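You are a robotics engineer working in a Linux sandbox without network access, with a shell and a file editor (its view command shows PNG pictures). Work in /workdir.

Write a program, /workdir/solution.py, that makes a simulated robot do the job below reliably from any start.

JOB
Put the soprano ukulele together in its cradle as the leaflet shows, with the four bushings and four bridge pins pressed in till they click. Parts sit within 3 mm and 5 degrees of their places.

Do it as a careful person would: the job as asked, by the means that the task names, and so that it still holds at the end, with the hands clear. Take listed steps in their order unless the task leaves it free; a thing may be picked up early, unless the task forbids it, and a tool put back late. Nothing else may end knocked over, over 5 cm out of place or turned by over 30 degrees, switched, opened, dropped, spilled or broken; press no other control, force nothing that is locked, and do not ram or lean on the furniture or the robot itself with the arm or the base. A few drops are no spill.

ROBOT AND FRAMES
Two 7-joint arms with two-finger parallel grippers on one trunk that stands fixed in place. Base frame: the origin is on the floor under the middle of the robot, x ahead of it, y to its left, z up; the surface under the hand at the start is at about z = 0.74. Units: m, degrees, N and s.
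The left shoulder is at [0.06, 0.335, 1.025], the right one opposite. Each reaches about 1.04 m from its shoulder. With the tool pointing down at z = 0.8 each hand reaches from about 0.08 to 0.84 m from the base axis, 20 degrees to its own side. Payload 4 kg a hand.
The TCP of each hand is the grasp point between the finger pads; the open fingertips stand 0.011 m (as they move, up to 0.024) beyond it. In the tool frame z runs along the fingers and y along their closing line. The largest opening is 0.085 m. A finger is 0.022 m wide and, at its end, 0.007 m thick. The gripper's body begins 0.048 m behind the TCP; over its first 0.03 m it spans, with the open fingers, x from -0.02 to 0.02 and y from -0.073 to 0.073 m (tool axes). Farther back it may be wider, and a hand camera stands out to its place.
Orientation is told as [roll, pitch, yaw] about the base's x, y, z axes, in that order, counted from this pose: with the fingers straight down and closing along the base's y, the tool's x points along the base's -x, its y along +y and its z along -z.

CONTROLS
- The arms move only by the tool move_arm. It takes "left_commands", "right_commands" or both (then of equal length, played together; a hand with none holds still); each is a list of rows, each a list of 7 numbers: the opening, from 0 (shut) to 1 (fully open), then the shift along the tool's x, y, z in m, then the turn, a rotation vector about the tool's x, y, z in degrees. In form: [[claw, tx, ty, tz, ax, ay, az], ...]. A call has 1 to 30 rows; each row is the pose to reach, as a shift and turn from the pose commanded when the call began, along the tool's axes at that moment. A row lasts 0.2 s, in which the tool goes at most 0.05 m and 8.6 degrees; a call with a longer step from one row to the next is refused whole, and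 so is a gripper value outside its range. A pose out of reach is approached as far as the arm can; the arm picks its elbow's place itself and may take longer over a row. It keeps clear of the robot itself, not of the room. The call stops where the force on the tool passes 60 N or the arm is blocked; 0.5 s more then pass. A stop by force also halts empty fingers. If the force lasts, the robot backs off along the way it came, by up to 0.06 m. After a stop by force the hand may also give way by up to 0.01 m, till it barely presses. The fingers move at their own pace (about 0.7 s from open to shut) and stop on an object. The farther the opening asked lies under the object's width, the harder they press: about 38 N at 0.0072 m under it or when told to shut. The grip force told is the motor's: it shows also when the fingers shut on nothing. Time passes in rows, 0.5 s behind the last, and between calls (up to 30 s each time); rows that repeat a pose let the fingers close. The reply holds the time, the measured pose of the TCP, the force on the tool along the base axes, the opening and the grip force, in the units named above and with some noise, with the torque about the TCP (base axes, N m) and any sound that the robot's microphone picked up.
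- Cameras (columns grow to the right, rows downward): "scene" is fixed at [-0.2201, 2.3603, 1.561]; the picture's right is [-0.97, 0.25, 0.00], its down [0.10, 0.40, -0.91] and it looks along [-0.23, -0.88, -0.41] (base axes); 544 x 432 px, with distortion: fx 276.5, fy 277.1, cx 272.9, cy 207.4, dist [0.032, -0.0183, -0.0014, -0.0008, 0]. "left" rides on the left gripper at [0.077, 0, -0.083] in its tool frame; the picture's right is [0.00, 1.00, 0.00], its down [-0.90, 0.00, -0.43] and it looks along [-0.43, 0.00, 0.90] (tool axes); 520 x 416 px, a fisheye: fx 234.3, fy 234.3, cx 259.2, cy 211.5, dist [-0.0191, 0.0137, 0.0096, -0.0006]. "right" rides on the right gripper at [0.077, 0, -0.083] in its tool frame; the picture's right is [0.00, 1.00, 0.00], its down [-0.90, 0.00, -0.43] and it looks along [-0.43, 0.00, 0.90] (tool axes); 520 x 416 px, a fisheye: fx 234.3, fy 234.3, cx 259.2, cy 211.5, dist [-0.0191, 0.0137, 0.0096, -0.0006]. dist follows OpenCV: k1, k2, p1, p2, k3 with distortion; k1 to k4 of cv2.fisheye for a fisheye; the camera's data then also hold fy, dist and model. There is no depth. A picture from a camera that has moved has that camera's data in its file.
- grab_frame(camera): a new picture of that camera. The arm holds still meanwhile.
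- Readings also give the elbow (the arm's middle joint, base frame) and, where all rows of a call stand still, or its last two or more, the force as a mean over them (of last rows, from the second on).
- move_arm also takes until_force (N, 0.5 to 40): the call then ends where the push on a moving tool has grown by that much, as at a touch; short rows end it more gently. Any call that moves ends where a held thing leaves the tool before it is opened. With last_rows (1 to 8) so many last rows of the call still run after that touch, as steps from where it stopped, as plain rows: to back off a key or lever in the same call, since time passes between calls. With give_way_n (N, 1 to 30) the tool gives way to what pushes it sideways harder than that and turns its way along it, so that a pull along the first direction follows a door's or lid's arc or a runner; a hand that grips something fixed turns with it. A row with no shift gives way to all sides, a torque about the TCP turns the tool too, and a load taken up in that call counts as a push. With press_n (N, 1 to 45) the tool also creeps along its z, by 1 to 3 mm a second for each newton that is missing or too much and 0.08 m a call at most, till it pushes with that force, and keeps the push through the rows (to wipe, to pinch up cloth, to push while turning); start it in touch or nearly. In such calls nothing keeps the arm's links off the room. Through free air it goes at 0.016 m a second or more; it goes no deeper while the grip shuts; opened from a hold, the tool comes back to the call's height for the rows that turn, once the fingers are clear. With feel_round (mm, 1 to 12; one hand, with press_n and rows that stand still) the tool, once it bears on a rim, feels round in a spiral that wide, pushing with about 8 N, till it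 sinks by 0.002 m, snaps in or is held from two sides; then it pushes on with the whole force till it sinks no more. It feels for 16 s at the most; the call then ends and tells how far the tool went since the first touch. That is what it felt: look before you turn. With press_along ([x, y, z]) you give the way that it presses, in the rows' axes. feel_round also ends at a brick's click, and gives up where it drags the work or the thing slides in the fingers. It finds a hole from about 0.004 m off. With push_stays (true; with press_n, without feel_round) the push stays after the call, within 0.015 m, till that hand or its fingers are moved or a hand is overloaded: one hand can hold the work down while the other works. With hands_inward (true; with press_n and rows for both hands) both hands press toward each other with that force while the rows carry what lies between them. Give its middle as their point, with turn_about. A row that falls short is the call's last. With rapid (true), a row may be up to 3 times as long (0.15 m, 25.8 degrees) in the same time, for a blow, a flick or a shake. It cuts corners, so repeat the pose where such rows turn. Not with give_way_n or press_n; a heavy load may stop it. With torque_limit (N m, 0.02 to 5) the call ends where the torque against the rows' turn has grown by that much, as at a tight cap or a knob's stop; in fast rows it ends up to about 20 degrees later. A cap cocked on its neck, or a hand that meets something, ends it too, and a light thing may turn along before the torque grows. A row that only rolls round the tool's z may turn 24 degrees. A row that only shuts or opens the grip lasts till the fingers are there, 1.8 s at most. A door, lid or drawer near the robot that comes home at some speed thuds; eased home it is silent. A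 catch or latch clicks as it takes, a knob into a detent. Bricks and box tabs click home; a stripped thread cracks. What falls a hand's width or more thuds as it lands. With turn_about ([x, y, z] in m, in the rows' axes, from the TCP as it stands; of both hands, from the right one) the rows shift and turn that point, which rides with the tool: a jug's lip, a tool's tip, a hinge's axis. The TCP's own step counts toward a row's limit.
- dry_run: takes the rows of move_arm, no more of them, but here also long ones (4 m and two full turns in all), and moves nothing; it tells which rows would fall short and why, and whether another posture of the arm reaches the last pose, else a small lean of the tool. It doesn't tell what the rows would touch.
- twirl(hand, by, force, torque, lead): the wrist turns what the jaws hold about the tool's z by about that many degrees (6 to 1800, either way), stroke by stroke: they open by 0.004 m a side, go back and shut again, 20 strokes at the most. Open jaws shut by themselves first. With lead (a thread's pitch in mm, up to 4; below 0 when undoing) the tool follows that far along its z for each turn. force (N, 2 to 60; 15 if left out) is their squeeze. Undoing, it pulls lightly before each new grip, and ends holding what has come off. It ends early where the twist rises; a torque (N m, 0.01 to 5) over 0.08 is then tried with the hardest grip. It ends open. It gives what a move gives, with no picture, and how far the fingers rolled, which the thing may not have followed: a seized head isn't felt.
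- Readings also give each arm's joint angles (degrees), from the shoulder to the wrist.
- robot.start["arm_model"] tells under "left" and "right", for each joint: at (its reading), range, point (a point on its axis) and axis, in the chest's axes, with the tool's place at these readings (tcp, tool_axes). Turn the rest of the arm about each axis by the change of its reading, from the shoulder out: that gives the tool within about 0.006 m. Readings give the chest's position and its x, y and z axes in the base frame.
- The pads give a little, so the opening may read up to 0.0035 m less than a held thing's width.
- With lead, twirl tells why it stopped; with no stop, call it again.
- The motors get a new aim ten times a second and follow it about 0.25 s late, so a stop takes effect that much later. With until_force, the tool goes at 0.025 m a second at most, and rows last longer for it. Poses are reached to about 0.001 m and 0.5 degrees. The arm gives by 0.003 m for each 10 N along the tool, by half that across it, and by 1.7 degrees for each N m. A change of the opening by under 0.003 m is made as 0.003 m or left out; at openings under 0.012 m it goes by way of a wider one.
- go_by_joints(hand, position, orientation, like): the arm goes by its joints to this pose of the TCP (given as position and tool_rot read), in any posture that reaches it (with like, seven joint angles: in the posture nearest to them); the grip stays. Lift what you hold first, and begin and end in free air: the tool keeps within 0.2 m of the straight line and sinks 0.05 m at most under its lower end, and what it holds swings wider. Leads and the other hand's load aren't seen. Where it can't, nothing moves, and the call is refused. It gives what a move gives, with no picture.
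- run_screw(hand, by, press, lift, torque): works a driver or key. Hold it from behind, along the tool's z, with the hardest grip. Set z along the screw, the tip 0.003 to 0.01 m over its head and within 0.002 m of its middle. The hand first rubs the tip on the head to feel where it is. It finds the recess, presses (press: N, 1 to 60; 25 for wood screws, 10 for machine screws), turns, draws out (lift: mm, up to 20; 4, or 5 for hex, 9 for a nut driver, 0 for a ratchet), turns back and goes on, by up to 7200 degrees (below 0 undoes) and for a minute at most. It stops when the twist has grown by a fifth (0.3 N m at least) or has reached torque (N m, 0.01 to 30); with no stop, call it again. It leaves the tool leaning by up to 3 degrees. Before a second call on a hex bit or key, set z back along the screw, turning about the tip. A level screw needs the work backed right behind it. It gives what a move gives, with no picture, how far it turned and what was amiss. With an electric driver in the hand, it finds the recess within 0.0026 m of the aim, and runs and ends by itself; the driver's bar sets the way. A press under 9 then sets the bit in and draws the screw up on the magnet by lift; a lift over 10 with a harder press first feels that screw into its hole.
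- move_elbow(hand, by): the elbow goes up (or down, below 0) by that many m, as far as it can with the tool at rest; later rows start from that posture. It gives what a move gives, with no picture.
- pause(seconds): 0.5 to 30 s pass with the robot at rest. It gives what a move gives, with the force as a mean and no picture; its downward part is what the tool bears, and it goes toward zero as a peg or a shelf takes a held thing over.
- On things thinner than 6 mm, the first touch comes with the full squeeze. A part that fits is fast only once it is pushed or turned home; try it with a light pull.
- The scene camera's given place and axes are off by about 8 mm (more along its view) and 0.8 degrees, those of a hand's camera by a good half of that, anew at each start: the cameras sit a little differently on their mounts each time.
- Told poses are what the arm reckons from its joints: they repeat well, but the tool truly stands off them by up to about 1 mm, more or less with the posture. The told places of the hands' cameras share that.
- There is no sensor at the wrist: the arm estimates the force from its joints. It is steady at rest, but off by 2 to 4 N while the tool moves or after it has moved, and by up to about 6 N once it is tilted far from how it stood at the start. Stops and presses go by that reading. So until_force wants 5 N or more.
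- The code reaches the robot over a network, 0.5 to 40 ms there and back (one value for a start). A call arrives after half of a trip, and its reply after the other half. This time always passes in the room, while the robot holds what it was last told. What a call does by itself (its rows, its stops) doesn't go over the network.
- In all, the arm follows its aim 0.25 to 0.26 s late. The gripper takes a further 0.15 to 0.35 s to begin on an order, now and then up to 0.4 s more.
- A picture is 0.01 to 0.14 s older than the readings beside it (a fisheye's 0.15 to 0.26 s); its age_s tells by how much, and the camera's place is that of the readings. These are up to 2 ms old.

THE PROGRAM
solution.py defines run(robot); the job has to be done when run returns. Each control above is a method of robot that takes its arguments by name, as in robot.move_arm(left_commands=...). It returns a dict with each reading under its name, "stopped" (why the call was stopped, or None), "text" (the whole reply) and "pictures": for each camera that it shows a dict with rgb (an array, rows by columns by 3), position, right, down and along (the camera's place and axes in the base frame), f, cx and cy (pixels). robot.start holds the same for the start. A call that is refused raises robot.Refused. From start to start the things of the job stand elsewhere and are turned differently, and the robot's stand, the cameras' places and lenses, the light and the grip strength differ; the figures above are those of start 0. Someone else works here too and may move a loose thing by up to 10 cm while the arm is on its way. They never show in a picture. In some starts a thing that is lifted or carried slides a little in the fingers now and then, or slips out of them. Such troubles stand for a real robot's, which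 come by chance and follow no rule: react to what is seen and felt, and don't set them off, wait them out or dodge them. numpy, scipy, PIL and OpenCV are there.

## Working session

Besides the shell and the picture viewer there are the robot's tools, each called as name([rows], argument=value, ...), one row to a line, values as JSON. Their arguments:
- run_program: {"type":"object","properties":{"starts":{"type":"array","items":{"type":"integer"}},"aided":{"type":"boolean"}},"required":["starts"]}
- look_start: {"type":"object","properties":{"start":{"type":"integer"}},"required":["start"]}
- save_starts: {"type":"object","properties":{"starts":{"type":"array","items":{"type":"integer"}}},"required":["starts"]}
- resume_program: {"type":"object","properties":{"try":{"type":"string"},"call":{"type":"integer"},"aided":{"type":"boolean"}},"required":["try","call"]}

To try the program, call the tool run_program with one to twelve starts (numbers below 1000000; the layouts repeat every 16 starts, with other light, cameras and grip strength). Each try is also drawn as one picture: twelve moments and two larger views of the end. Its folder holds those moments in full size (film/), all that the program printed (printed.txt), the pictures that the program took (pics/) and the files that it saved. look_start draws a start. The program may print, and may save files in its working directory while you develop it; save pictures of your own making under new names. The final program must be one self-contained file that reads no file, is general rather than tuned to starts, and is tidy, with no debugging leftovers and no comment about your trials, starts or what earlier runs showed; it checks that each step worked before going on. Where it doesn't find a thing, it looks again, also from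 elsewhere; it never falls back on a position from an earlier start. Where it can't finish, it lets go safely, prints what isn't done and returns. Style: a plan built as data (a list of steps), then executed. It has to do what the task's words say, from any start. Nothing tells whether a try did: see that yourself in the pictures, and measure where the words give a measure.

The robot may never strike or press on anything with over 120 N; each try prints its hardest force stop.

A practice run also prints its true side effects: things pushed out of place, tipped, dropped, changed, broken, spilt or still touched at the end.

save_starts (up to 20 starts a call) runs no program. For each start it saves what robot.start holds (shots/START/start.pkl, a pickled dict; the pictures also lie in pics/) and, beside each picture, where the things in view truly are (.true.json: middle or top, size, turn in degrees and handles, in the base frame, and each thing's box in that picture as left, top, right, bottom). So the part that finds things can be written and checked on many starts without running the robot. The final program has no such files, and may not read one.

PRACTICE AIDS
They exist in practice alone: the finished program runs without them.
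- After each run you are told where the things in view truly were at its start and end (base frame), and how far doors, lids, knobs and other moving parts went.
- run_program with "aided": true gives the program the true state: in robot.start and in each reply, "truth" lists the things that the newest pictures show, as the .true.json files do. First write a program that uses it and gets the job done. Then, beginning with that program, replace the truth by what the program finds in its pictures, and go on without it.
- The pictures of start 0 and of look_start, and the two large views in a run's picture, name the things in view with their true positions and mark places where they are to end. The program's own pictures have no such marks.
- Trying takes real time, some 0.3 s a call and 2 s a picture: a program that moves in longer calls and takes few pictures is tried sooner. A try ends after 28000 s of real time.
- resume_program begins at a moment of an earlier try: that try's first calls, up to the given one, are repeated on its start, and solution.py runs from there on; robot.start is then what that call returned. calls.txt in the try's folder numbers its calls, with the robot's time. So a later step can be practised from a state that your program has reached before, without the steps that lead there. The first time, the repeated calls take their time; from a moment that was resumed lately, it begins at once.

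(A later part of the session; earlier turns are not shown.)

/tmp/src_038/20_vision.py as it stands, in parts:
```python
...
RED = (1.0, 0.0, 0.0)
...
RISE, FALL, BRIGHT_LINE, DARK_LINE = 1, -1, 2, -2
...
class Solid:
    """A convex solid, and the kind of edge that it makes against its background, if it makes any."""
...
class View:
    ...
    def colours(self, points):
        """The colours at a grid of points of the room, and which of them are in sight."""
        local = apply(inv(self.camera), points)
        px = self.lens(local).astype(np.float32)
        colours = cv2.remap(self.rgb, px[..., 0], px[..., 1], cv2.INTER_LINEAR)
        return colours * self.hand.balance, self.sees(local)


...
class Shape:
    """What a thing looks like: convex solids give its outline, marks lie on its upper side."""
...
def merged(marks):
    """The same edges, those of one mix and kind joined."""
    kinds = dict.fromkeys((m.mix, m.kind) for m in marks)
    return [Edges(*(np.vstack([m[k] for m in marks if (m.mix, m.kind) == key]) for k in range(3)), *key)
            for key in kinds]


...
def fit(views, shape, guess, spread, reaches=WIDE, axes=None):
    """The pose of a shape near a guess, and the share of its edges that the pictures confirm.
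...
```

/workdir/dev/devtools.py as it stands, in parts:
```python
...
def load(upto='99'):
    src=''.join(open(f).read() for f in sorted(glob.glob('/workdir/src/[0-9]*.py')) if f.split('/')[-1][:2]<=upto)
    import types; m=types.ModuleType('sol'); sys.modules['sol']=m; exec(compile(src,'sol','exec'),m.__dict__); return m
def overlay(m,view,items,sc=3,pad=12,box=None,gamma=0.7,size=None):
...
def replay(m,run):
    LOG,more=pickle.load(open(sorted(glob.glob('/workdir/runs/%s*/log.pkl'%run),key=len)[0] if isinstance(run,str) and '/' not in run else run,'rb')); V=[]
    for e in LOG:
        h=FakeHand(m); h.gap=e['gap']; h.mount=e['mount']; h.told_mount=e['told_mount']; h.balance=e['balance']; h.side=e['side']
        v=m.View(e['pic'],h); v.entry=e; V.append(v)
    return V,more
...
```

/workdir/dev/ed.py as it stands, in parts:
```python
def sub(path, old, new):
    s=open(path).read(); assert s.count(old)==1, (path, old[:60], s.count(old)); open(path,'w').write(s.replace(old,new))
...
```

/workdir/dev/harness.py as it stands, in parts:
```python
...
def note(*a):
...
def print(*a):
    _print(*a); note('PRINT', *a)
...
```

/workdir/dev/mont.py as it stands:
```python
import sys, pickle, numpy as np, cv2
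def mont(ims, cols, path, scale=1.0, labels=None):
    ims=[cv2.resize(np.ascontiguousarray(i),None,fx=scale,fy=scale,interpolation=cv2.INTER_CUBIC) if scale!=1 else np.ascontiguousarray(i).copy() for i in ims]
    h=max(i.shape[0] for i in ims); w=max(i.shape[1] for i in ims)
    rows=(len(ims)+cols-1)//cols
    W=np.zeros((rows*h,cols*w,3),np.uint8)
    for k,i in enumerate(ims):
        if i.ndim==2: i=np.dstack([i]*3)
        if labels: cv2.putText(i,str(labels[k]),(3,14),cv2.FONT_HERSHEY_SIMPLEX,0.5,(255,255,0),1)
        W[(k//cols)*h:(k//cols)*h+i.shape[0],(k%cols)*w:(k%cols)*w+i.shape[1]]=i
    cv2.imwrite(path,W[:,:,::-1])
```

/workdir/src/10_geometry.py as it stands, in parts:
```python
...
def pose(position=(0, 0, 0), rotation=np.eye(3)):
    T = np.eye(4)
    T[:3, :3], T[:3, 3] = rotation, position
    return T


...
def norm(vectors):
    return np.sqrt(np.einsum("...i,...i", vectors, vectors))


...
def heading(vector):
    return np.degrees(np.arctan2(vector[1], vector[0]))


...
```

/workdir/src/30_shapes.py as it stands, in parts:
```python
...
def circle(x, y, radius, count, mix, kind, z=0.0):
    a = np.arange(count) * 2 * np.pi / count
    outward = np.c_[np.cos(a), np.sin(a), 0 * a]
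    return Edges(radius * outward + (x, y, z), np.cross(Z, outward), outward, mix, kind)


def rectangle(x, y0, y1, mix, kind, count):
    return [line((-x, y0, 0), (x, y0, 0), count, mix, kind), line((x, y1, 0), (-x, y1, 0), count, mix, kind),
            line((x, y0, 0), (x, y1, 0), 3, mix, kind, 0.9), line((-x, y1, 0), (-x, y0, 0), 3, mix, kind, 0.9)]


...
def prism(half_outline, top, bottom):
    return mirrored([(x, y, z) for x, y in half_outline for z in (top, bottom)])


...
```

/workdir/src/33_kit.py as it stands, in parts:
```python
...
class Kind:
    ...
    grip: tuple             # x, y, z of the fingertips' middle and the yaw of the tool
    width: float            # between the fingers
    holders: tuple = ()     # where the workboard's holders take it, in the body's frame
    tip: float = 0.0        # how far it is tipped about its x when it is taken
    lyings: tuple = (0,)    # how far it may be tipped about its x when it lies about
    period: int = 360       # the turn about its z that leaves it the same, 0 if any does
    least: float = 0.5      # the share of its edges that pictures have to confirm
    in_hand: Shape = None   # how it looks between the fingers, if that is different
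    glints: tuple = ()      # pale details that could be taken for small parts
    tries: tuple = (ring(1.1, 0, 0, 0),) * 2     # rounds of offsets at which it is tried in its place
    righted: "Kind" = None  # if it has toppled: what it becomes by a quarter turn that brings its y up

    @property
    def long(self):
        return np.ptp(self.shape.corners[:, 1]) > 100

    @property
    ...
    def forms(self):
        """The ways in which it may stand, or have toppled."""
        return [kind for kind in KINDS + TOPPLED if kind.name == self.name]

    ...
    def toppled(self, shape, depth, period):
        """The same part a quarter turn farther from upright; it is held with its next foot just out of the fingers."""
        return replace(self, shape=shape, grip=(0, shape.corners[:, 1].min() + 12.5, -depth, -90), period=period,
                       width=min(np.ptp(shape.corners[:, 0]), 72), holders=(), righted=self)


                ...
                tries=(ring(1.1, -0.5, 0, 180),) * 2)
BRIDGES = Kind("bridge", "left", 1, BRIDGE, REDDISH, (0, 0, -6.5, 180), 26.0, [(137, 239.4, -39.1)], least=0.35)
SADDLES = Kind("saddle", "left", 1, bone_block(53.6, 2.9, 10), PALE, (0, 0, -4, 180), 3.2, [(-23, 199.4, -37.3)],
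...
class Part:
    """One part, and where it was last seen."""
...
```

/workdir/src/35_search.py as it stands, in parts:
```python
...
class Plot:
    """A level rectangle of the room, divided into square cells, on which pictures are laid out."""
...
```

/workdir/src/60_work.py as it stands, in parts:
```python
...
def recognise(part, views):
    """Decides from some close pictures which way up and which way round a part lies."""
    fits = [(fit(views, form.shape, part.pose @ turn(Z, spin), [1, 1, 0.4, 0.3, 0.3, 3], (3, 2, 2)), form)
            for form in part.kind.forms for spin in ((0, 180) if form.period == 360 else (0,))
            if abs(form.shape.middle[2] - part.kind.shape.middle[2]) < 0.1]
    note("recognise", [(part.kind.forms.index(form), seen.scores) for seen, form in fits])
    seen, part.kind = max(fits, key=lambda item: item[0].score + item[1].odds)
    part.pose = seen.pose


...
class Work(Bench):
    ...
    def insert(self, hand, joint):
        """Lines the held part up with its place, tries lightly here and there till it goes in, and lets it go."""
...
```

```bash
cd /workdir; python3 - <<'E'
import re,numpy as np
for l in open('runs/041_start7/trace.txt'):
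    F=np.array(re.search(r'F \[([^\]]*)\]',l).group(1).split(),float)
    if np.linalg.norm(F)>9: print(l.strip()[:210])
E
sed -n '183,200p' runs/041_start7/notes.txt | cut -c1-200
```

```text
301  448.0 move_ r rows 23 open 6.0 {'until_force': 33} | pos [ 651.8 -203.4  833.8] rot [  -0.1    0.6 -179.4] gap 5.9 grip 2 F [-7.7 -2.1 31.9] elb 1291 j [ 13  51   2  68  -2  61 -10]
661  973.2 move_ l rows 27 open 0.0 {'until_force': 33} | pos [642.7 223.9 847.5] rot [-0.6  0.2 90. ] gap 0.0 grip 25 F [-3.2  0.8 30.3] elb 1302 j [ 19  49  18  71 -15  62  90]
 517  773.8 ==== step 16 fit pin 1 real 550
 520  780.5 examine pin [-0.14  0.09  0.    0.   -1.55 -0.19] [0.73] #88
 520  780.5 BELIEF pin [ 58. 279. -53.] yaw 91 sure 0.47 truth ((58, 280, -51), (206, 83)) #88
 524  787.7 floor 2.36 [-2.5 -1.1  5.5]
 526  789.9 grip 6.80 -0.00
 533  801.0 hold pin [ 1.14 -0.02  0.    0.   -2.35  0.1 ] [0.47 0.63] #90
 539  806.5 hold pin [  1.11   0.03  -0.     0.02 -16.07   0.24] [0.4  0.53 0.42] #91
 539  806.5 base bridge [ 0.31 -0.61  1.    0.02  0.01  0.38] [0.74 0.8  0.32] #91
 541  810.4 elbow 1046.00 [-28.4  87.4 -16.   58.7 -68.9  97.3 142.2] [-0.72  0.69  0.79 -0.04  0.23 -0.03]
 543  811.3 hold pin [ 1.14 -0.02  0.   -0.   -2.34 -0.03] [0.46 0.64 0.24] #92
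 543  811.3 base bridge [-0.01 -0.05  0.94  0.01  0.01  0.15] [0.72 0.78 0.65] #92
 548  815.5 hold pin [  1.08   0.02   0.     0.   -17.57   0.04] [0.41 0.53 0.36] #93
 548  815.5 base bridge [ 0.02  0.09  1.    0.01 -0.    0.06] [0.72 0.79 0.49] #93
 549  817.6    > the left forearm leant on something, up to 26 N
 550  818.5    > the left forearm leant on something, up to 34 N hardest press of base, trunk or arm so far: 34 N
 551  819.4    > the left forearm leant on something, up to 46 N hardest press of base, trunk or arm so far: 46 N
 552  820.3    > the left forearm leant on something, up to 50 N hardest press of base, trunk or arm so far: 50 N
 552  820.3 poised [ 5.9  -4.76 -0.13  0.23 -0.13  1.12] 1035.00
```

```bash
cd /workdir; sed -n '200,282p' runs/041_start7/notes.txt | cut -c1-170 | awk 'NR<14 || NR>55'; awk '$1>=528 && $1<=553' runs/041_start7/trace.txt | cut -c1-200
```

```text
 552  820.3 poised [ 5.9  -4.76 -0.13  0.23 -0.13  1.12] 1035.00
 553  822.0    > the left forearm leant on something, up to 71 N hardest press of base, trunk or arm so far: 70 N stops so far: 1 stopped in row 6 (left hand): the arm wa
 553  822.0 lowered 0 0.80 0 23.67 [-0.8 -2.7  1.4] [23.49 -3.35  3.17 -0.19 -0.26  1.38]
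 554  822.9    > the left forearm leant on something, up to 26 N hardest press of base, trunk or arm so far: 70 N stops so far: 1
 555  824.2    > the left forearm leant on something, up to 35 N hardest press of base, trunk or arm so far: 70 N stops so far: 1
 556  825.1    > the left forearm leant on something, up to 40 N hardest press of base, trunk or arm so far: 70 N stops so far: 1
 557  826.0    > the left forearm leant on something, up to 53 N hardest press of base, trunk or arm so far: 70 N stops so far: 1
 558  827.0    > the left forearm leant on something, up to 60 N hardest press of base, trunk or arm so far: 70 N stops so far: 2 stopped in row 2 (left hand): the arm wa
 558  827.0 poised [ 4.15 -2.29  1.01  0.09 -0.39  0.55] 1037.00
 559  829.5    > the left forearm leant on something, up to 50 N hardest press of base, trunk or arm so far: 70 N stops so far: 3 stopped in row 10 (left hand): the arm w
 559  829.5 lowered 0.00 1.70 0 21.77 [-2.3 -2.  -0.4] [21.52 -4.79  3.35 -0.01 -0.59  1.59]
 560  830.2    > the left forearm leant on something, up to 18 N hardest press of base, trunk or arm so far: 70 N stops so far: 3
 561  831.5    > the left forearm leant on something, up to 26 N hardest press of base, trunk or arm so far: 70 N stops so far: 3
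 595  873.2    > hardest press of base, trunk or arm so far: 72 N stops so far: 14
 596  873.2 hold pin [ 1.11  0.2   0.01 -0.1  -0.02 -2.18] [0.53 0.44 0.47] #96
 596  873.2 base bridge [0.09 0.53 0.77 0.   0.01 0.44] [0.34 0.49 0.75] #96
 597  874.8    > hardest press of base, trunk or arm so far: 72 N stops so far: 14
 598  875.7    > hardest press of base, trunk or arm so far: 72 N stops so far: 14
 599  876.6    > hardest press of base, trunk or arm so far: 72 N stops so far: 14
 600  877.5    > hardest press of base, trunk or arm so far: 72 N stops so far: 14
 600  877.5 poised [ 0.48  0.94 -0.    0.32 -0.03 -0.13] 1127.00
 601  879.8    > hardest press of base, trunk or arm so far: 72 N stops so far: 14
 601  879.8 lowered 0 0.80 0 7.94 [-1.8 -1.1  5.3] [ 7.88 -0.54 -0.85 -0.17  0.21 -0.02]
 602  880.7    > hardest press of base, trunk or arm so far: 72 N stops so far: 14
 602  880.7 raised 9.64
 603  882.5    > hardest press of base, trunk or arm so far: 72 N stops so far: 14
 604  883.6    > hardest press of base, trunk or arm so far: 72 N stops so far: 14
 605  886.8    > hardest press of base, trunk or arm so far: 72 N stops so far: 14
 606  888.4    > hardest press of base, trunk or arm so far: 72 N stops so far: 14
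 607  889.7    > hardest press of base, trunk or arm so far: 72 N stops so far: 14
 609  890.6    > hardest press of base, trunk or arm so far: 72 N stops so far: 14
 610  891.9    > hardest press of base, trunk or arm so far: 72 N stops so far: 14
 611  891.9 base bridge [ 0.48  0.39  1.1  -0.    0.   -1.47] [0.82 0.75] #98
 612  893.5    > hardest press of base, trunk or arm so far: 72 N stops so far: 14
 613  894.8    > hardest press of base, trunk or arm so far: 72 N stops so far: 14
 614  897.5    > hardest press of base, trunk or arm so far: 72 N stops so far: 14
 614  897.5 touch 6.57 0.00 [1.1 0.4 0.7]
 615  903.3    > heard: snap hardest press of base, trunk or arm so far: 72 N stops so far: 14
 615  903.3 pushed 26 0.27 0.00 [-0.7 -0.7  3.9] 27.80 True
 616  904.2    > hardest press of base, trunk or arm so far: 72 N stops so far: 14
 617  905.4    > hardest press of base, trunk or arm so far: 72 N stops so far: 14
 528  794.7 move_ l rows 14 open 0.0  | pos [613.1 320.7 891.9] rot [-0.1 -0.2 95.5] gap 6.8 grip 35 F [ 0.6  0.7 -0.5] elb 1338 j [ -9  42 -18  76  14  64  74]
 529  796.0 move_ l rows 4 open 0.0  | pos [613.1 320.4 891.3] rot [ 0.  -0.2 95.6] gap 6.8 grip 35 F [ 0.6  0.7 -0.8] elb 1338 j [ -9  42 -18  76  14  64  74]
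 530  799.5 move_ l rows 15 open 0.0  | pos [612.7 321.  866.8] rot [-0.5 83.4 95. ] gap 6.8 grip 35 F [-1.5 -2.   0.1] elb 1063 j [-51  86 -52  66 -23  76 121]
 532  801.0 move_ l rows 5 open 0.0  | pos [673.1 320.2 865.7] rot [-1.  83.3 94.2] gap 6.8 grip 34 F [-1.8 -1.7  1. ] elb 1037 j [-43  89 -52  49 -23  84 116]
 534  802.5 move_ l rows 4 open 0.0  | pos [650.3 242.4 860.3] rot [ 1.6 85.5 96.9] gap 6.8 grip 34 F [-0.1 -1.4  0.3] elb 1040 j [-44  89 -54  65 -26  70 121]
 535  803.8 move_ l rows 4 open 0.0 {'until_force': 8} | pos [650.8 243.8 854.5] rot [ 1.8 85.5 97.1] gap 6.8 grip 35 F [-2.4 -0.6  2.1] elb 1036 j [-43  89 -54  64 -25  70 122]
 536  804.7 move_ l rows 2 open 0.0  | pos [650.8 243.9 854.7] rot [ 1.6 85.5 96.8] gap 6.8 grip 35 F [-2.4 -0.6  2.1] elb 1036 j [-43  89 -54  64 -25  70 122]
 537  805.6 move_ l rows 2 open 0.0  | pos [650.3 242.5 853.3] rot [ 1.9 85.5 97.1] gap 6.8 grip 35 F [-1.5 -0.8  1.7] elb 1035 j [-43  89 -54  64 -25  70 122]
 538  806.5 move_ l rows 2 open 0.0  | pos [650.8 243.7 854.8] rot [ 1.6 85.5 97.3] gap 6.8 grip 35 F [-2.1 -1.6 -0.8] elb 1037 j [-44  89 -54  65 -26  69 122]
 540  808.1 move_ l rows 4 open 0.0 {'until_force': 8} | pos [650.2 243.  848.4] rot [178.3  80.4 -85.9] gap 6.8 grip 35 F [-2.6 -1.8 -1.2] elb 958 j [-43 100 -58  58 -28  78 126]
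 541  810.4 move_ l rows 1 open 0.0  | pos [650.1 243.  848.4] rot [178.4  80.5 -85.9] gap 6.8 grip 34 F [-2.2 -0.9  0. ] elb 1046 j [-28  87 -16  59 -69  97 142]
 542  811.3 move_ l rows 2 open 0.0  | pos [650.7 244.2 848.9] rot [-179.2   81.1  -83.5] gap 6.8 grip 34 F [-2.5 -2.9 -0.8] elb 1048 j [-28  87 -16  59 -69  97 142]
 544  812.8 move_ l rows 4 open 0.0 {'until_force': 8} | pos [651.  243.2 854.4] rot [-0.3 85.8 95.5] gap 6.8 grip 35 F [-1.  -1.7 -0.4] elb 1120 j [-27  77 -12  66 -66  89 141]
 545  813.7 move_ l rows 2 open 0.0  | pos [650.6 241.9 853.3] rot [ 0.8 85.3 96.6] gap 6.8 grip 35 F [-1.6 -1.5  0. ] elb 1123 j [-26  77 -10  66 -67  90 142]
 546  814.6 move_ l rows 2 open 0.0  | pos [650.1 243.  854.6] rot [ 0.8 85.3 96.6] gap 6.8 grip 34 F [-1.  -2.3 -0.6] elb 1124 j [-27  77 -10  66 -66  90 142]
 547  815.5 move_ l rows 2 open 0.0  | pos [651.4 242.3 853.2] rot [ 0.  85.8 96.4] gap 6.8 grip 34 F [-0.2 -1.4  0.8] elb 1121 j [-27  77 -11  66 -67  89 142]
 549  817.6 move_ l rows 6 open 0.0  | pos [651.7 245.9 846.8] rot [-176.7   79.4  -81. ] gap 6.8 grip 35 F [-1.4 -1.4 -0.8] elb 1036 j [-28  89 -16  57 -69  99 142]
 550  818.5 move_ l rows 2 open 0.0  | pos [652.  245.7 845.9] rot [-176.    79.6  -80.3] gap 6.8 grip 34 F [-2.  -1.2  0.4] elb 1035 j [-28  89 -16  56 -69  98 142]
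 551  819.4 move_ l rows 2 open 0.0  | pos [653.2 246.1 847.2] rot [-175.8   79.3  -79.9] gap 6.8 grip 34 F [-1.5 -0.7 -1.2] elb 1035 j [-28  89 -16  56 -69  98 142]
 552  820.3 move_ l rows 2 open 0.0  | pos [655.1 246.6 847.2] rot [-174.5   79.3  -78.2] gap 6.8 grip 35 F [-1.8 -0.5  0. ] elb 1035 j [-28  89 -17  57 -69  98 143]
 553  822.0 move_ l rows 13 open 0.0 {'until_force': 6} | pos [653.7 246.5 846.8] rot [-172.6   79.4  -76.7] gap 6.8 grip 35 F [-0.8 -2.7  1.4] elb 1035 j [-28  89 -17  56 -69  98 143]
```

```bash
cd /workdir; python3 - <<'E'
import sys; sys.path.insert(0,'dev')
from devtools import *
m=load(); V,more=replay(m,'041_start7'); ims=[]
for n in (91,92,93):
    v=V[n]; items=[(m.HELD_PIN,T) for tag,name,T,G in v.entry.get('fits',[]) if tag=='hold']
    ims.append(overlay(m,v,items,size=520,pad=25))
mont(ims,3,'v/a.png',labels=['91','92','93']); print('ok')
E
```

```text
ok
```

View /workdir/v/a.png

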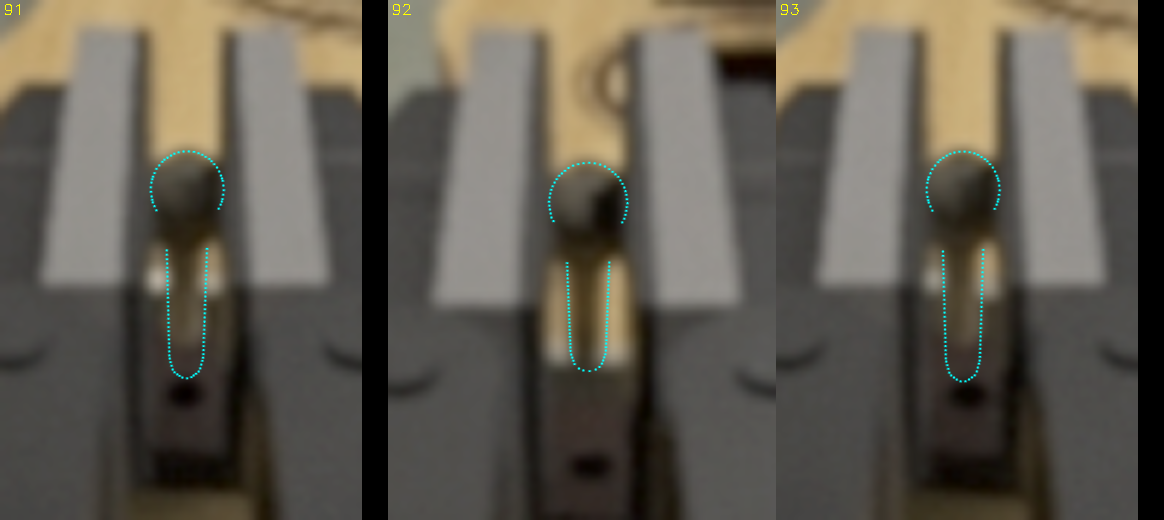

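```bash
cd /workdir; grep -h "hold pin" runs/04[01]*/notes.txt | awk '{$1="";$2="";print}' | tr -d '[]' | awk '{ if (NF==12) printf "%s/%s(%s %s %s) ", $3,$7,$9,$10,$11; else printf "\n%s/%s(%s %s)  ", $3,$7,$9,$10 }' | head -75 | cut -c1-170; sed -n '/^def held_pin\|^HELD_PIN\|^PIN/,+6p' src/30_shapes.py
```

```text
0.9/-9.49(0.57 0.7)  0.9/-9.59(0.66 0.81 0.33) 
0.08/-4.74(0.47 0.5)  0.08/-5.32(0.46 0.51 0.37) 
0.89/-3.58(0.53 0.44)  0.92/-2.55(0.53 0.36 0.38) 
0.83/-4.68(0.58 0.53)  0.87/-3.84(0.65 0.41 0.38) 
0.82/-2.27(0.67 0.74)  0.83/-2.23(0.65 0.74 0.61) 
0.1/-3.29(0.67 0.7)  0.1/-3.22(0.67 0.69 0.48) 
1.04/-2.21(0.76 0.66)  1.04/-2.11(0.76 0.67 0.44) 
0.11/-3.68(0.83 0.6)  0.15/-3.54(0.82 0.6 0.56) 
-0.45/-4.37(0.54 0.59)  -0.43/-4.09(0.53 0.58 0.46) 
0.13/-3.27(0.51 0.62)  0.13/-3.09(0.45 0.63 0.42) 
0.12/-4.(0.52 0.5)  0.11/-3.95(0.51 0.5 0.41) 
0.54/-8.98(0.59 0.53)  0.55/-8.71(0.59 0.54 0.4) 
0.6/-2.87(0.4 0.52)  0.6/-3.78(0.38 0.41 0.49) 
0.37/-3.15(0.53 0.48)  0.39/-2.57(0.48 0.49 0.47) 
0.42/-3.04(0.48 0.46)  0.43/-2.12(0.49 0.45 0.52) 
1.28/-8.04(0.48 0.48)  1.28/-8.09(0.49 0.48 0.39) 
0.88/-26.3(0.47 0.54)  
0.89/-8.52(0.67 0.65)  0.9/-8.62(0.67 0.65 0.5) 
0.53/-3.43(0.62 0.66)  0.52/-3.27(0.64 0.68 0.56) 
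-0.78/-2.92(0.69 0.6)  -0.8/-2.61(0.69 0.63 0.51) 
0.02/-3.61(0.73 0.56)  0.01/-3.43(0.73 0.56 0.39) 
-0.17/-2.61(0.48 0.59)  -0.17/-2.71(0.49 0.57 0.51) 
0.24/-8.58(0.55 0.58)  0.25/-8.63(0.55 0.59 0.5) 
0.4/-8.65(0.6 0.55)  0.4/-8.7(0.58 0.56 0.49) 
0.78/-1.5(0.46 0.56)  0.8/-1.22(0.45 0.55 0.47) 
-0.14/-2.49(0.54 0.59)  -0.13/-2.38(0.52 0.59 0.52) 
0.25/-3.55(0.55 0.53)  0.27/-3.49(0.54 0.53 0.48) 
0.45/-2.42(0.64 0.52)  0.44/-2.34(0.62 0.53 0.51) 
0.53/-3.17(0.46 0.52)  0.62/-3.55(0.47 0.54 0.45) 
0.52/-2.13(0.47 0.52)  0.53/-2.13(0.46 0.5 0.5) 
0.22/-4.03(0.57 0.53)  0.23/-4.09(0.57 0.54 0.18) 
1.01/-8.22(0.58 0.52)  1.03/-7.85(0.56 0.51 0.46) 
0.98/-1.66(0.44 0.58)  0.98/-1.56(0.43 0.57 0.45) 
0.03/-4.2(0.49 0.52)  0.06/-3.67(0.48 0.51 0.46) 
0.28/-2.96(0.48 0.41)  0.31/-2.19(0.51 0.46 0.49) 0.32/-2.07(0.51 0.48 0.51) 
0.82/-1.66(0.55 0.47)  0.82/-1.58(0.54 0.46 0.48) 
1.14/-2.07(0.54 0.68)  1.14/-2.09(0.54 0.68 0.59) 
-0.06/-4.44(0.64 0.68)  -0.05/-4.38(0.62 0.68 0.44) 
1.38/-3.06(0.67 0.52)  1.38/-3.(0.67 0.52 0.55) 
0.33/-3.03(0.66 0.5)  0.33/-2.92(0.66 0.51 0.49) 
0.5/-3.78(0.41 0.56)  0.51/-3.8(0.41 0.56 0.42) 
0.9/-8.28(0.56 0.6)  0.93/-8.58(0.56 0.59 0.47) 
0.26/0.69(0.65 0.57)  0.27/0.19(0.65 0.56 0.63) 
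0.23/-0.06(0.6 0.46)  0.23/-0.32(0.6 0.45 0.54) 
-1.03/-9.23(0.59 0.61)  -1.02/-9.13(0.58 0.6 0.39) 
0.16/-3.23(0.57 0.61)  0.15/-2.84(0.52 0.55 0.49) 
-0.82/-8.8(0.74 0.6)  -0.83/-8.68(0.7 0.59 0.42) 
0.69/-8.37(0.64 0.56)  0.7/-8.45(0.64 0.56 0.43) 
1./-3.74(0.44 0.54)  
-0.01/-3.28(0.43 0.55)  -0.01/-2.71(0.42 0.53 0.51) 
-0.95/-5.37(0.52 0.55)  -0.95/-5.12(0.51 0.56 0.55) 
-0.31/-8.74(0.55 0.59)  -0.3/-8.74(0.54 0.59 0.48) 
0.39/-9.(0.5 0.49)  0.39/-8.87(0.51 0.48 0.41) 
1.14/-2.35(0.47 0.63)  1.11/-16.07(0.4 0.53 0.42) 1.14/-2.34(0.46 0.64 0.24) 1.08/-17.57(0.41 0.53 0.36) 
1.12/-2.15(0.54 0.44)  1.11/-0.02(0.53 0.44 0.47) 
0.42/-3.(0.45 0.49)  0.43/-3.07(0.46 0.51 0.39) 
0.06/-2.88(0.38 0.44)  0.05/-2.65(0.52 0.45 0.39) 
0.25/-8.02(0.59 0.62)  0.25/-7.37(0.4 0.45 0.35) 
-0.17/-1.73(0.49 0.61)  -0.16/-1.76(0.5 0.61 0.64) 
1.44/-2.32(0.47 0.56)  1.44/-2.2(0.46 0.57 0.52) 
0.2/-4.44(0.54 0.51)  0.18/-4.32(0.53 0.52 0.5) 
0.07/-2.57(0.63 0.5)  0.05/-2.68(0.62 0.48 0.52) 
0.57/-3.79(0.68 0.87)  0.57/-3.54(0.68 0.85 0.62) 
1.66/-9.08(0.67 0.73)  
0.58/-3.36(0.62 0.73)  0.59/-3.18(0.7 0.73 0.71) 
0.8/-3.27(0.8 0.67)  0.82/-3.13(0.8 0.68 0.58) 
0.37/-9.09(0.7 0.71)  0.37/-8.86(0.7 0.71 0.48) 
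PIN_LENGTH = 21.2
PIN_BALL = lathed([(3.45 * np.cos(a), 3.7 * np.sin(a)) for a in np.radians(range(-75, 91, 15))])
PIN = Shape([Solid(PIN_BALL, BONE), Solid(lathed([(2.9, -3.9), (2.9, -4.9)]), BONE),
             Solid(lathed([(1.85, -3), (1.55, -18.2), (0.9, -PIN_LENGTH)]), BONE)], spacing=0.8)
# In the fingers' shade its ball is darker than the body's top, and its point paler than the bridge.
HELD_PIN = Shape([Solid(PIN_BALL, RED, RISE), Solid(lathed([(3.45, 0), (3.45, -5)])),
                  Solid(lathed([(2.0, -3), (1.7, -19.4), (1.4, -20.8), (0.7, -21.6)]), GREY)], spacing=0.5)
```

```bash
cd /workdir; sed -n '/^STRINGS/,/^PIN_LENGTH/p' src/30_shapes.py; sed -n '/^def tumbled/,+12p' src/30_shapes.py; python3 - <<'E'
import sys; sys.path.insert(0,'dev')
from devtools import *
m=load(); V,more=replay(m,'041_start7'); ims=[]
for n in (67,71,75):
    v=V[n]; T=[T for tag,name,T,G in v.entry.get('fits',[])][0]
    P=m.Plot(T,(-42,42),(-20,20),0.17); c,s=v.colours(P.points); ims.append(np.uint8(255*np.clip(c/160,0,1)**0.8))
for n in (68,72,76):
    v=V[n]; T=[T for tag,name,T,G in v.entry.get('fits',[])][0]
    P=m.Plot(T,(-42,42),(-20,20),0.17); c,s=v.colours(P.points); ims.append(np.uint8(255*np.clip(c/160,0,1)**0.8))
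mont(ims,3,'v/a.png',labels=['67 up','71 down','75 up','68','72','76']); print('ok')
E
```

```text
STRINGS = (-19.5, -6.5, 6.5, 19.5)
POSTS = [(x, y) for y in (-207.75, -242.8) for x in (16.15, -16.15)]

BODY_OUTLINE = [(0, -72.4), (20, -71.5), (40, -66), (53, -56), (59, -44), (61, -30), (58.6, -15), (53.6, 0),
                (50, 20), (52, 30), (59.6, 45), (69.4, 60), (77.4, 75), (83.4, 90), (84.5, 105), (82, 120),
                (74.6, 135), (65, 145), (52, 153), (34, 158), (0, 161)]
ROSETTE = [circle(0, 0, 21.75, 40, GREY, RISE), circle(0, 0, 24.9, 50, GREY, DARK_LINE),
           circle(0, 0, 32.5, 60, GREY, DARK_LINE)]
MORTISE = [line((10.85, -58.85, 0), (-10.85, -58.85, 0), 10, GREY, RISE, 2),
           line((7.2, -72, 0), (10.85, -58.85, 0), 6, GREY, RISE, 2),
           line((-10.85, -58.85, 0), (-7.2, -72, 0), 6, GREY, RISE, 2)]
BODY_HOLES = [circle(x, 112, 2.03, 12, GREY, RISE) for x in STRINGS]
BODY = Shape(marks=merged(ROSETTE + MORTISE + BODY_HOLES))

NECK_SOLIDS = [
    Solid(rounded([(0, 21.05, 17), (-171.8, 17.3, 13.5)]), WOOD),
    Solid(mirrored([(6.4, 0, 0), (10.6, 13.95, 0), (3.7, 0, -39), (7.6, 12.5, -39)]), WOOD),
    Solid(rounded([(0, 21.05, 39), (-10, 20.8, 39), (-38, 20.2, 17)])),
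    Solid(prism([(17.3, -171), (17.3, -184)], 0, -14)),
    Solid(prism([(17.3, -183), (25.75, -194.5), (28.6, -262.5), (13, -268.35), (0, -270.6)], -3.15, -13), WOOD),
]
NECK_KEYS = [Solid(prism([(47.5, y - 8), (47.5, y + 8)], -16, -24)) for _, y in POSTS[::2]]
NECK_DOWELS = [Solid(lathed([(1.8, 0), (1.8, 4.6), (1.1, 5.6)], 0, y)) for y in (-26.0, -92.8)]
NECK_POSTS = [Solid(lathed([(2.45, -3), (2.45, 11.6)], x, y)) for x, y in POSTS]
NECK = Shape(NECK_SOLIDS + NECK_KEYS + NECK_DOWELS + NECK_POSTS, spacing=3.0)
HEAD = Shape(NECK_SOLIDS[3:] + NECK_KEYS + NECK_POSTS,
             merged([circle(x, y, 2.45, 20, WOOD, RISE, 11.6) for x, y in POSTS]), 2.5)

FRETS = [345 * (1 - 2 ** (-k / 12)) for k in range(1, 16)]
FRETBOARD = Shape([Solid(prism([(17.25, 0), (21.9, 211)], 0, -5), ROSEWOOD)],
                  merged([line((-14, y, 0.5), (14, y, 0.5), 6, GREY, BRIGHT_LINE) for y in FRETS]
                         + [circle(0, y, 2.1, 12, GREY, RISE) for y in (78.85, 145.6)]), 4.0)

BRIDGE = Shape([Solid(prism([(35.9, -12.85), (35.9, 12.85)], 0, -8), GREEN, RISE)],
               merged([circle(x, 5, 2.2, 10, RED, RISE) for x in STRINGS]
                      + [circle(x, 0, 2.0, 10, RED, RISE) for x in (-31, 31)]
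                      + rectangle(27.5, -8.8, -5.1, RED, RISE, 14)))


def bone_block(length, width, height):
    """A white block, of which the top is much brighter than the sides."""
    return Shape([Solid(prism([(length / 2, -width / 2), (length / 2, width / 2)], 0, -height))],
                 merged(rectangle(length / 2, -width / 2, width / 2, BONE, FALL, int(length / 2))))


def held_bone_block(length, width, height):
    """The same between the fingers, where its ends show against what it is held over."""
    x, y = length / 2, width / 2
    return Shape(bone_block(length, width, height).solids,
                 merged([line((x, -y, -height), (x, y, -height), 9, BONE, FALL, 0.9),
                         line((-x, y, 0), (-x, -y, 0), 9, BONE, FALL, 0.9)]))


BUSHING = Shape([Solid(lathed([(5.75, 0), (5.75, -6)]), BRASS), Solid(lathed([(6.65, -5.3), (6.65, -6.9)]), BRASS)],
                [circle(0, 0, 3.05, 14, BRASS, RISE)], 1.0)

# A pin's origin is the middle of its ball; it points down.
PIN_LENGTH = 21.2
def tumbled(shape, degrees, marks=()):
    """A shape's solids turned about its x, with the origin in the middle of their new top."""
    corners = apply(turn(X, degrees), shape.corners)
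    T = shift(0, -(corners[:, 1].min() + corners[:, 1].max()) / 2, -corners[:, 2].max()) @ turn(X, degrees)
    return Shape([replace(solid, corners=apply(T, solid.corners)) for solid in shape.solids], merged(marks), shape.spacing)


def finger_shape(gap):
    """The outline of the open fingertips, in the tool's frame turned over."""
    marks, tip = [], fingertip(gap)
    for side in (-1, 1):
        inner, outer = side * gap / 2, side * (gap / 2 + 8.3)
        for a, b, outward, count in (((-8, inner, tip), (5, inner, tip), Z, 8),
ok
```

View /workdir/v/a.png

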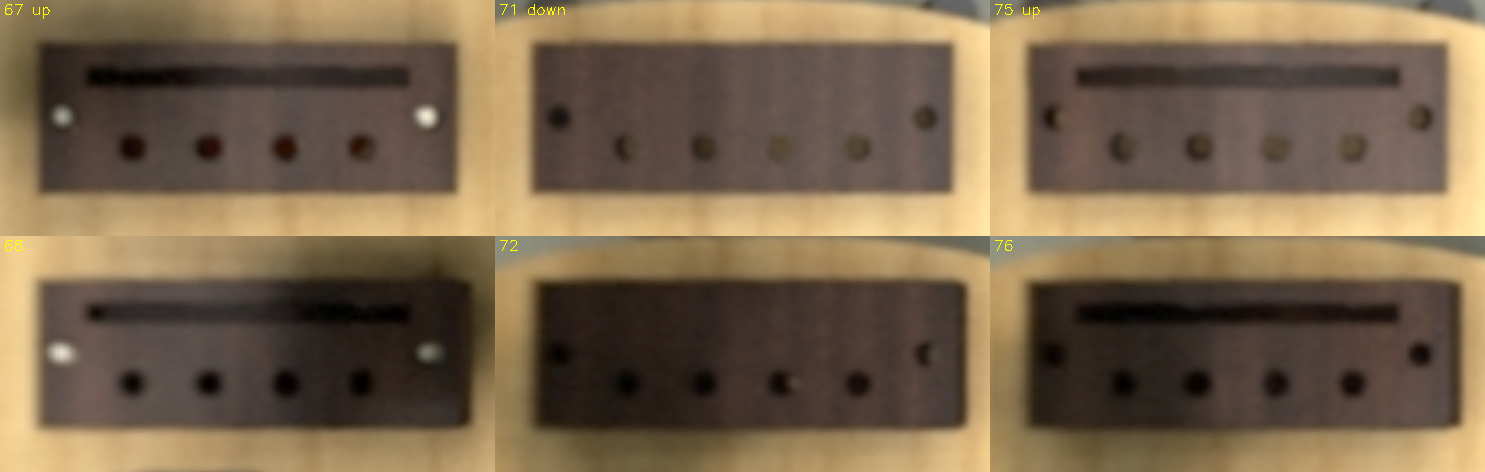

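```bash
cd /workdir; python3 - <<'E'
import sys; sys.path.insert(0,'dev')
from ed import *
p='src/30_shapes.py'
sub(p,'''BRIDGE = Shape([Solid(prism([(35.9''','''SADDLE_SLOT = Shape(marks=merged(rectangle(27.5, -8.8, -5.1, RED, RISE, 14)))
BRIDGE = Shape([Solid(prism([(35.9''')
sub(p,'''                      + [circle(x, 0, 2.0, 10, RED, RISE) for x in (-31, 31)]
                      + rectangle(27.5, -8.8, -5.1, RED, RISE, 14)))''','''                      + [circle(x, 0, 2.0, 10, RED, RISE) for x in (-31, 31)] + SADDLE_SLOT.marks))''')
p='src/33_kit.py'
sub(p,'''    glints: tuple = () ''','''    telltale: Shape = None  # edges that show only if it is the right way up
    glints: tuple = () ''')
sub(p,'''holders=(), righted=self)''','''holders=(), telltale=None, righted=self)''')
sub(p,'''[(137, 239.4, -39.1)], least=0.35)''','''[(137, 239.4, -39.1)], least=0.35,
               telltale=SADDLE_SLOT)''')
p='src/60_work.py'
sub(p,'''    fits = [(fit(views, form.shape, part.pose''','''    def merit(seen, form):
        if form.telltale:
            return seen.score + fit(views, form.telltale, seen.pose, [0] * 6, (2,)).score - 0.3
        return seen.score + form.odds

    fits = [(fit(views, form.shape, part.pose''')
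sub(p,'''    note("recognise", [(part.kind.forms.index(form), seen.scores) for seen, form in fits])
    seen, part.kind = max(fits, key=lambda item: item[0].score + item[1].odds)''','''    note("recognise", [(part.kind.forms.index(form), round(seen.score, 2), round(merit(seen, form), 2)) for seen, form in fits])
    seen, part.kind = max(fits, key=lambda item: merit(*item))''')
E
dev/build.sh 90; grep -l "recognise.*(2, " runs/0[34]*/notes.txt | head -20; cat dev/devtools.py | sed -n 1,58p
```

```text
1866 solution.py
runs/037_start15/notes.txt
runs/038_start15/notes.txt
runs/041_start11/notes.txt
runs/041_start7/notes.txt
import sys, glob, pickle, numpy as np, cv2
sys.path.insert(0,'/workdir/dev')
from mont import mont
np.set_printoptions(precision=2,suppress=True,linewidth=170)
def load(upto='99'):
    src=''.join(open(f).read() for f in sorted(glob.glob('/workdir/src/[0-9]*.py')) if f.split('/')[-1][:2]<=upto)
    import types; m=types.ModuleType('sol'); sys.modules['sol']=m; exec(compile(src,'sol','exec'),m.__dict__); return m
def overlay(m,view,items,sc=3,pad=12,box=None,gamma=0.7,size=None):
    pts=[]
    for shape,T in items:
        place=m.inv(view.camera)@T
        for e in shape.edges(m.inv(place)[:3,3]):
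            if len(e.points)==0: continue
            L=m.apply(place,e.points); pts.append(view.lens(L)[view.sees(L)])
    px=np.vstack(pts) if pts else np.zeros((0,2))
    if box is None and len(px)==0: box=(0,0,519,415)
    if box is None: lo=np.maximum(px.min(0)-pad,0).astype(int); hi=np.minimum(px.max(0)+pad,[519,415]).astype(int)
    else: lo,hi=np.array(box[:2]),np.array(box[2:])
    if size: sc=size/max(hi-lo)
    im=cv2.resize((255*(view.rgb[lo[1]:hi[1],lo[0]:hi[0]]/255.)**gamma).astype(np.uint8),None,fx=sc,fy=sc,interpolation=cv2.INTER_CUBIC)
    for q in ((px-lo+0.5)*sc-0.5): cv2.circle(im,(int(round(q[0]*16)),int(round(q[1]*16))),9,(0,255,255),-1,cv2.LINE_AA,4)
    return im
class FakeHand:
    def __init__(s,m,cal=None):
        s.told_mount=m.pose((76.8,0,-83),np.array([[0,1,0],[-0.90259,0,-0.43051],[-0.43051,0,0.90259]]).T)
        s.mount=s.told_mount@m.nudge(np.r_[cal[:3]*1000,np.degrees(cal[3:])]) if cal is not None else s.told_mount
        s.gap=85.; s.balance=np.ones(3)
def survey(m):
    S=pickle.load(open('/workdir/runs/004_start3/survey.pkl','rb')); p,c,dp=pickle.load(open('/workdir/dev/geo3.pkl','rb'))
    H={k:FakeHand(m,c[k]) for k in c}; D={}
    for s in S:
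        H[s['side']].gap=s['gap']*1000; v=m.View(s['pic'],H[s['side']]); D[s['name']]=v
        if s['name'] in dp: v.told=m.pose(dp[s['name']][:3])@v.told@m.nudge(np.r_[0,0,0,np.degrees(dp[s['name']][3:]/1000)])
    return D
def shapefit(m,views,make,par,free,reaches=(4,3,2,2,2),verbose=True,sig=3):
    """make(par)->(shape,T); shape parameters by re-matching: point motion from solids' corners is approximated by nearest outline"""
    par=dict(par)
    for reach in reaches:
        shape,T=make(par); rows=[]; rs=[]; ws=[]
        alts=[make({**par,k:par[k]+0.05}) for k in free]
        for v in views:
            place=m.inv(v.camera)@T
            P,q,n,w=m.match_edges(v,shape,place,reach)
            if len(P)==0: continue
            px=v.lens(m.apply(place,P)); r=((px-q)*n).sum(1); J=[]
            for sh,T2 in alts:
                pl=m.inv(v.camera)@T2; E=sh.edges(m.inv(pl)[:3,3])
                P2=v.lens(m.apply(pl,np.vstack([e.points for e in E])))
                k=np.linalg.norm(px[:,None]-P2[None],axis=2).argmin(1); d=((P2[k]-px)*n).sum(1)
                J.append(np.where(abs(d)<0.4,d,0)/0.05)
            rows.append(np.array(J).T); rs.append(r); ws.append(w)
        J=np.vstack(rows); r=np.concatenate(rs); w0=np.concatenate(ws); st=np.zeros(len(free))
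        for wd in (0.8,0.5,0.3,0.25):
            w=3*w0/(1+((r+J@st)/(wd*reach))**2)**2; H=J.T@(w[:,None]*J)+np.eye(len(free))/sig**2
            st=-np.linalg.solve(H,J.T@(w*r))
        for k,s in zip(free,st): par[k]+=s
    sg=np.sqrt(np.diag(np.linalg.inv(H)))
    if verbose: print(' '.join('%s=%.2f(%.2f)'%(k,par[k],s) for k,s in zip(free,sg)),'n',len(r),'score %.2f'%((w0*(abs(r)<0.8)).sum()/len(r)))
```

```bash
cd /workdir; python3 - <<'E'
import sys,glob,re; sys.path.insert(0,'dev')
from devtools import *
m=load(); m.note=lambda *a: print('   ',*a)
for run in ('041_start7','037_start15','038_start15','041_start5'):
    V,more=replay(m,run)
    for n,v in enumerate(V):
        f=[T for tag,name,T,G in v.entry.get('fits',[]) if tag=='examine' and name=='bridge']
        g=[1 for tag,name,T,G in V[n-1].entry.get('fits',[]) if tag=='examine' and name=='bridge']
        if f and g:
            t=[t for t in v.entry['truth'] if t['name']=='bridge'][0]
            if abs(t['tilt']-90)<20: continue
            print(run,n,t['yaw'],t['tilt']); p=m.Part(m.BRIDGES,f[0]); m.recognise(p,[V[n-1],v]); print('   ->',m.BRIDGES.forms.index(p.kind), round(m.heading(p.pose[:,0])))
E
```

```text
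041_start7 63 -90.0 0
    recognise [(0, np.float64(0.78), np.float64(1.33)), (0, np.float64(0.42), np.float64(0.12)), (2, np.float64(0.48), np.float64(0.48)), (2, np.float64(0.75), np.float64(0.75))]
   -> 0 0
041_start7 68 -90.0 0
    recognise [(0, np.float64(0.85), np.float64(1.42)), (0, np.float64(0.5), np.float64(0.2)), (2, np.float64(0.7), np.float64(0.7)), (2, np.float64(0.97), np.float64(0.97))]
   -> 0 0
041_start7 71 90.0 180
    recognise [(0, np.float64(0.44), np.float64(0.14)), (0, np.float64(0.36), np.float64(0.07)), (2, np.float64(0.42), np.float64(0.42)), (2, np.float64(0.54), np.float64(0.54))]
   -> 2 0
041_start7 72 90.0 180
    recognise [(0, np.float64(0.73), np.float64(0.44)), (0, np.float64(0.59), np.float64(0.31)), (2, np.float64(0.71), np.float64(0.71)), (2, np.float64(0.9), np.float64(0.9))]
   -> 2 0
041_start7 75 90.0 0
    recognise [(0, np.float64(0.53), np.float64(0.89)), (0, np.float64(0.34), np.float64(0.05)), (2, np.float64(0.37), np.float64(0.37)), (2, np.float64(0.51), np.float64(0.51))]
   -> 0 180
041_start7 76 90.0 0
    recognise [(0, np.float64(0.92), np.float64(1.54)), (0, np.float64(0.59), np.float64(0.3)), (2, np.float64(0.7), np.float64(0.7)), (2, np.float64(0.94), np.float64(0.94))]
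   -> 0 180
037_start15 117 -90.0 0
    recognise [(0, np.float64(0.76), np.float64(1.35)), (0, np.float64(0.4), np.float64(0.1)), (2, np.float64(0.42), np.float64(0.42)), (2, np.float64(0.7), np.float64(0.7))]
   -> 0 0
037_start15 121 -91.0 0
    recognise [(0, np.float64(0.75), np.float64(1.16)), (0, np.float64(0.44), np.float64(0.14)), (2, np.float64(0.5), np.float64(0.5)), (2, np.float64(0.76), np.float64(0.76))]
   -> 0 -1
037_start15 124 -180.0 0
    recognise [(0, np.float64(0.45), np.float64(0.58)), (0, np.float64(0.34), np.float64(0.19)), (2, np.float64(0.36), np.float64(0.36)), (2, np.float64(0.44), np.float64(0.44))]
   -> 0 -90
037_start15 125 -180.0 0
    recognise [(0, np.float64(0.89), np.float64(1.42)), (0, np.float64(0.59), np.float64(0.29)), (2, np.float64(0.7), np.float64(0.7)), (2, np.float64(0.91), np.float64(0.91))]
   -> 0 -90
037_start15 128 180.0 180
    recognise [(0, np.float64(0.41), np.float64(0.32)), (0, np.float64(0.29), np.float64(0.01)), (2, np.float64(0.37), np.float64(0.37)), (2, np.float64(0.48), np.float64(0.48))]
   -> 2 90
037_start15 129 180.0 180
    recognise [(0, np.float64(0.73), np.float64(0.44)), (0, np.float64(0.58), np.float64(0.29)), (2, np.float64(0.69), np.float64(0.69)), (2, np.float64(0.9), np.float64(0.9))]
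   -> 2 90
037_start15 132 -180.0 0
    recognise [(0, np.float64(0.58), np.float64(0.96)), (0, np.float64(0.39), np.float64(0.14)), (2, np.float64(0.48), np.float64(0.48)), (2, np.float64(0.59), np.float64(0.59))]
   -> 0 -90
037_start15 133 -180.0 0
    recognise [(0, np.float64(0.89), np.float64(1.41)), (0, np.float64(0.58), np.float64(0.28)), (2, np.float64(0.7), np.float64(0.7)), (2, np.float64(0.94), np.float64(0.94))]
   -> 0 -90
037_start15 136 180.0 180
    recognise [(0, np.float64(0.36), np.float64(0.07)), (0, np.float64(0.33), np.float64(0.22)), (2, np.float64(0.35), np.float64(0.35)), (2, np.float64(0.43), np.float64(0.43))]
   -> 2 90
037_start15 137 180.0 180
    recognise [(0, np.float64(0.74), np.float64(0.46)), (0, np.float64(0.59), np.float64(0.29)), (2, np.float64(0.7), np.float64(0.7)), (2, np.float64(0.92), np.float64(0.92))]
   -> 2 90
037_start15 140 180.0 0
    recognise [(0, np.float64(0.47), np.float64(0.85)), (0, np.float64(0.35), np.float64(0.17)), (2, np.float64(0.38), np.float64(0.38)), (2, np.float64(0.41), np.float64(0.41))]
   -> 0 -90
037_start15 141 180.0 0
    recognise [(0, np.float64(0.88), np.float64(1.43)), (0, np.float64(0.58), np.float64(0.28)), (2, np.float64(0.71), np.float64(0.71)), (2, np.float64(0.91), np.float64(0.91))]
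   -> 0 -90
037_start15 144 180.0 180
    recognise [(0, np.float64(0.35), np.float64(0.05)), (0, np.float64(0.32), np.float64(0.19)), (2, np.float64(0.35), np.float64(0.35)), (2, np.float64(0.43), np.float64(0.43))]
   -> 2 90
037_start15 145 180.0 180
    recognise [(0, np.float64(0.75), np.float64(0.47)), (0, np.float64(0.6), np.float64(0.32)), (2, np.float64(0.7), np.float64(0.7)), (2, np.float64(0.92), np.float64(0.92))]
   -> 2 90
037_start15 149 -161.0 180
    recognise [(0, np.float64(0.34), np.float64(0.07)), (0, np.float64(0.47), np.float64(0.22)), (2, np.float64(0.64), np.float64(0.64)), (2, np.float64(0.46), np.float64(0.46))]
   -> 2 109
037_start15 153 -161.0 180
    recognise [(0, np.float64(0.25), np.float64(-0.04)), (0, np.float64(0.21), np.float64(0.1)), (2, np.float64(0.31), np.float64(0.31)), (2, np.float64(0.34), np.float64(0.34))]
   -> 2 0
037_start15 159 -161.0 180
    recognise [(0, np.float64(0.34), np.float64(0.1)), (0, np.float64(0.46), np.float64(0.18)), (2, np.float64(0.63), np.float64(0.63)), (2, np.float64(0.45), np.float64(0.45))]
   -> 2 109
037_start15 163 -161.0 180
    recognise [(0, np.float64(0.35), np.float64(0.11)), (0, np.float64(0.46), np.float64(0.17)), (2, np.float64(0.62), np.float64(0.62)), (2, np.float64(0.48), np.float64(0.48))]
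   -> 2 109
037_start15 167 -162.0 180
    recognise [(0, np.float64(0.34), np.float64(0.11)), (0, np.float64(0.47), np.float64(0.2)), (2, np.float64(0.64), np.float64(0.64)), (2, np.float64(0.45), np.float64(0.45))]
   -> 2 108
038_start15 68 -92.0 180
    recognise [(0, np.float64(0.63), np.float64(0.34)), (0, np.float64(0.81), np.float64(0.53)), (2, np.float64(0.98), np.float64(0.98)), (2, np.float64(0.72), np.float64(0.72))]
   -> 2 178
038_start15 71 90.0 0
    recognise [(0, np.float64(0.65), np.float64(1.06)), (0, np.float64(0.41), np.float64(0.12)), (2, np.float64(0.49), np.float64(0.49)), (2, np.float64(0.66), np.float64(0.66))]
   -> 0 -180
038_start15 72 90.0 0
    recognise [(0, np.float64(0.94), np.float64(1.61)), (0, np.float64(0.59), np.float64(0.3)), (2, np.float64(0.7), np.float64(0.7)), (2, np.float64(0.97), np.float64(0.97))]
   -> 0 -180
041_start5 68 -90.0 0
    recognise [(0, np.float64(0.81), np.float64(1.43)), (0, np.float64(0.45), np.float64(0.16)), (2, np.float64(0.5), np.float64(0.5)), (2, np.float64(0.76), np.float64(0.76))]
   -> 0 0
041_start5 72 -90.0 0
    recognise [(0, np.float64(0.79), np.float64(1.4)), (0, np.float64(0.43), np.float64(0.14)), (2, np.float64(0.49), np.float64(0.49)), (2, np.float64(0.75), np.float64(0.75))]
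   -> 0 0
```

```bash
cd /workdir; grep -c "leant" runs/0[234]*/notes.txt | grep -v ":0"; grep -h "   > " runs/0[34]*/notes.txt | sed 's/^ *[0-9]* *[0-9.]* *> //; s/[0-9.]\+/N/g' | cut -c1-120 | sort | uniq -c | sort -rn | head -30
```

```text
runs/032_start6/notes.txt:6
runs/039_start6/notes.txt:30
runs/041_start7/notes.txt:41
    304 heard: snap
    284 hardest press of base, trunk or arm so far: N N stops so far: N
     81 hardest press of base, trunk or arm so far: N N
     39 the left forearm leant on something, up to N N hardest press of base, trunk or arm so far: N N stops so far: N stopped i
     27 the left forearm leant on something, up to N N hardest press of base, trunk or arm so far: N N stops so far: N
      9 stopped in row N (left hand): the held thing left the tool; the commanded pose is now the measured one
      7 stopped in row N (right hand): the held thing left the tool; the commanded pose is now the measured one
      6 right hand out of reach, approached as far as the arm can: row N (row N: joint N at its end (N is at the shoulder); shor
      6 left hand out of reach, approached as far as the arm can: row N
      5 heard: snap hardest press of base, trunk or arm so far: N N stops so far: N
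      4 the left upper arm leant on something, up to N N hardest press of base, trunk or arm so far: N N
      3 the left forearm leant on something, up to N N hardest press of base, trunk or arm so far: N N
      3 heard: thud stopped in row N (left hand): the held thing left the tool; the commanded pose is now the measured one
      2 the left upper arm leant on something, up to N N
      1 the left forearm leant on something, up to N N stops so far: N stopped in row N (left hand): the arm was blocked; the co
      1 the left forearm leant on something, up to N N
      1 heard: thud stopped in row N (right hand): the held thing left the tool; the commanded pose is now the measured one
      1 heard: thud
      1 heard: snap hardest press of base, trunk or arm so far: N N
```

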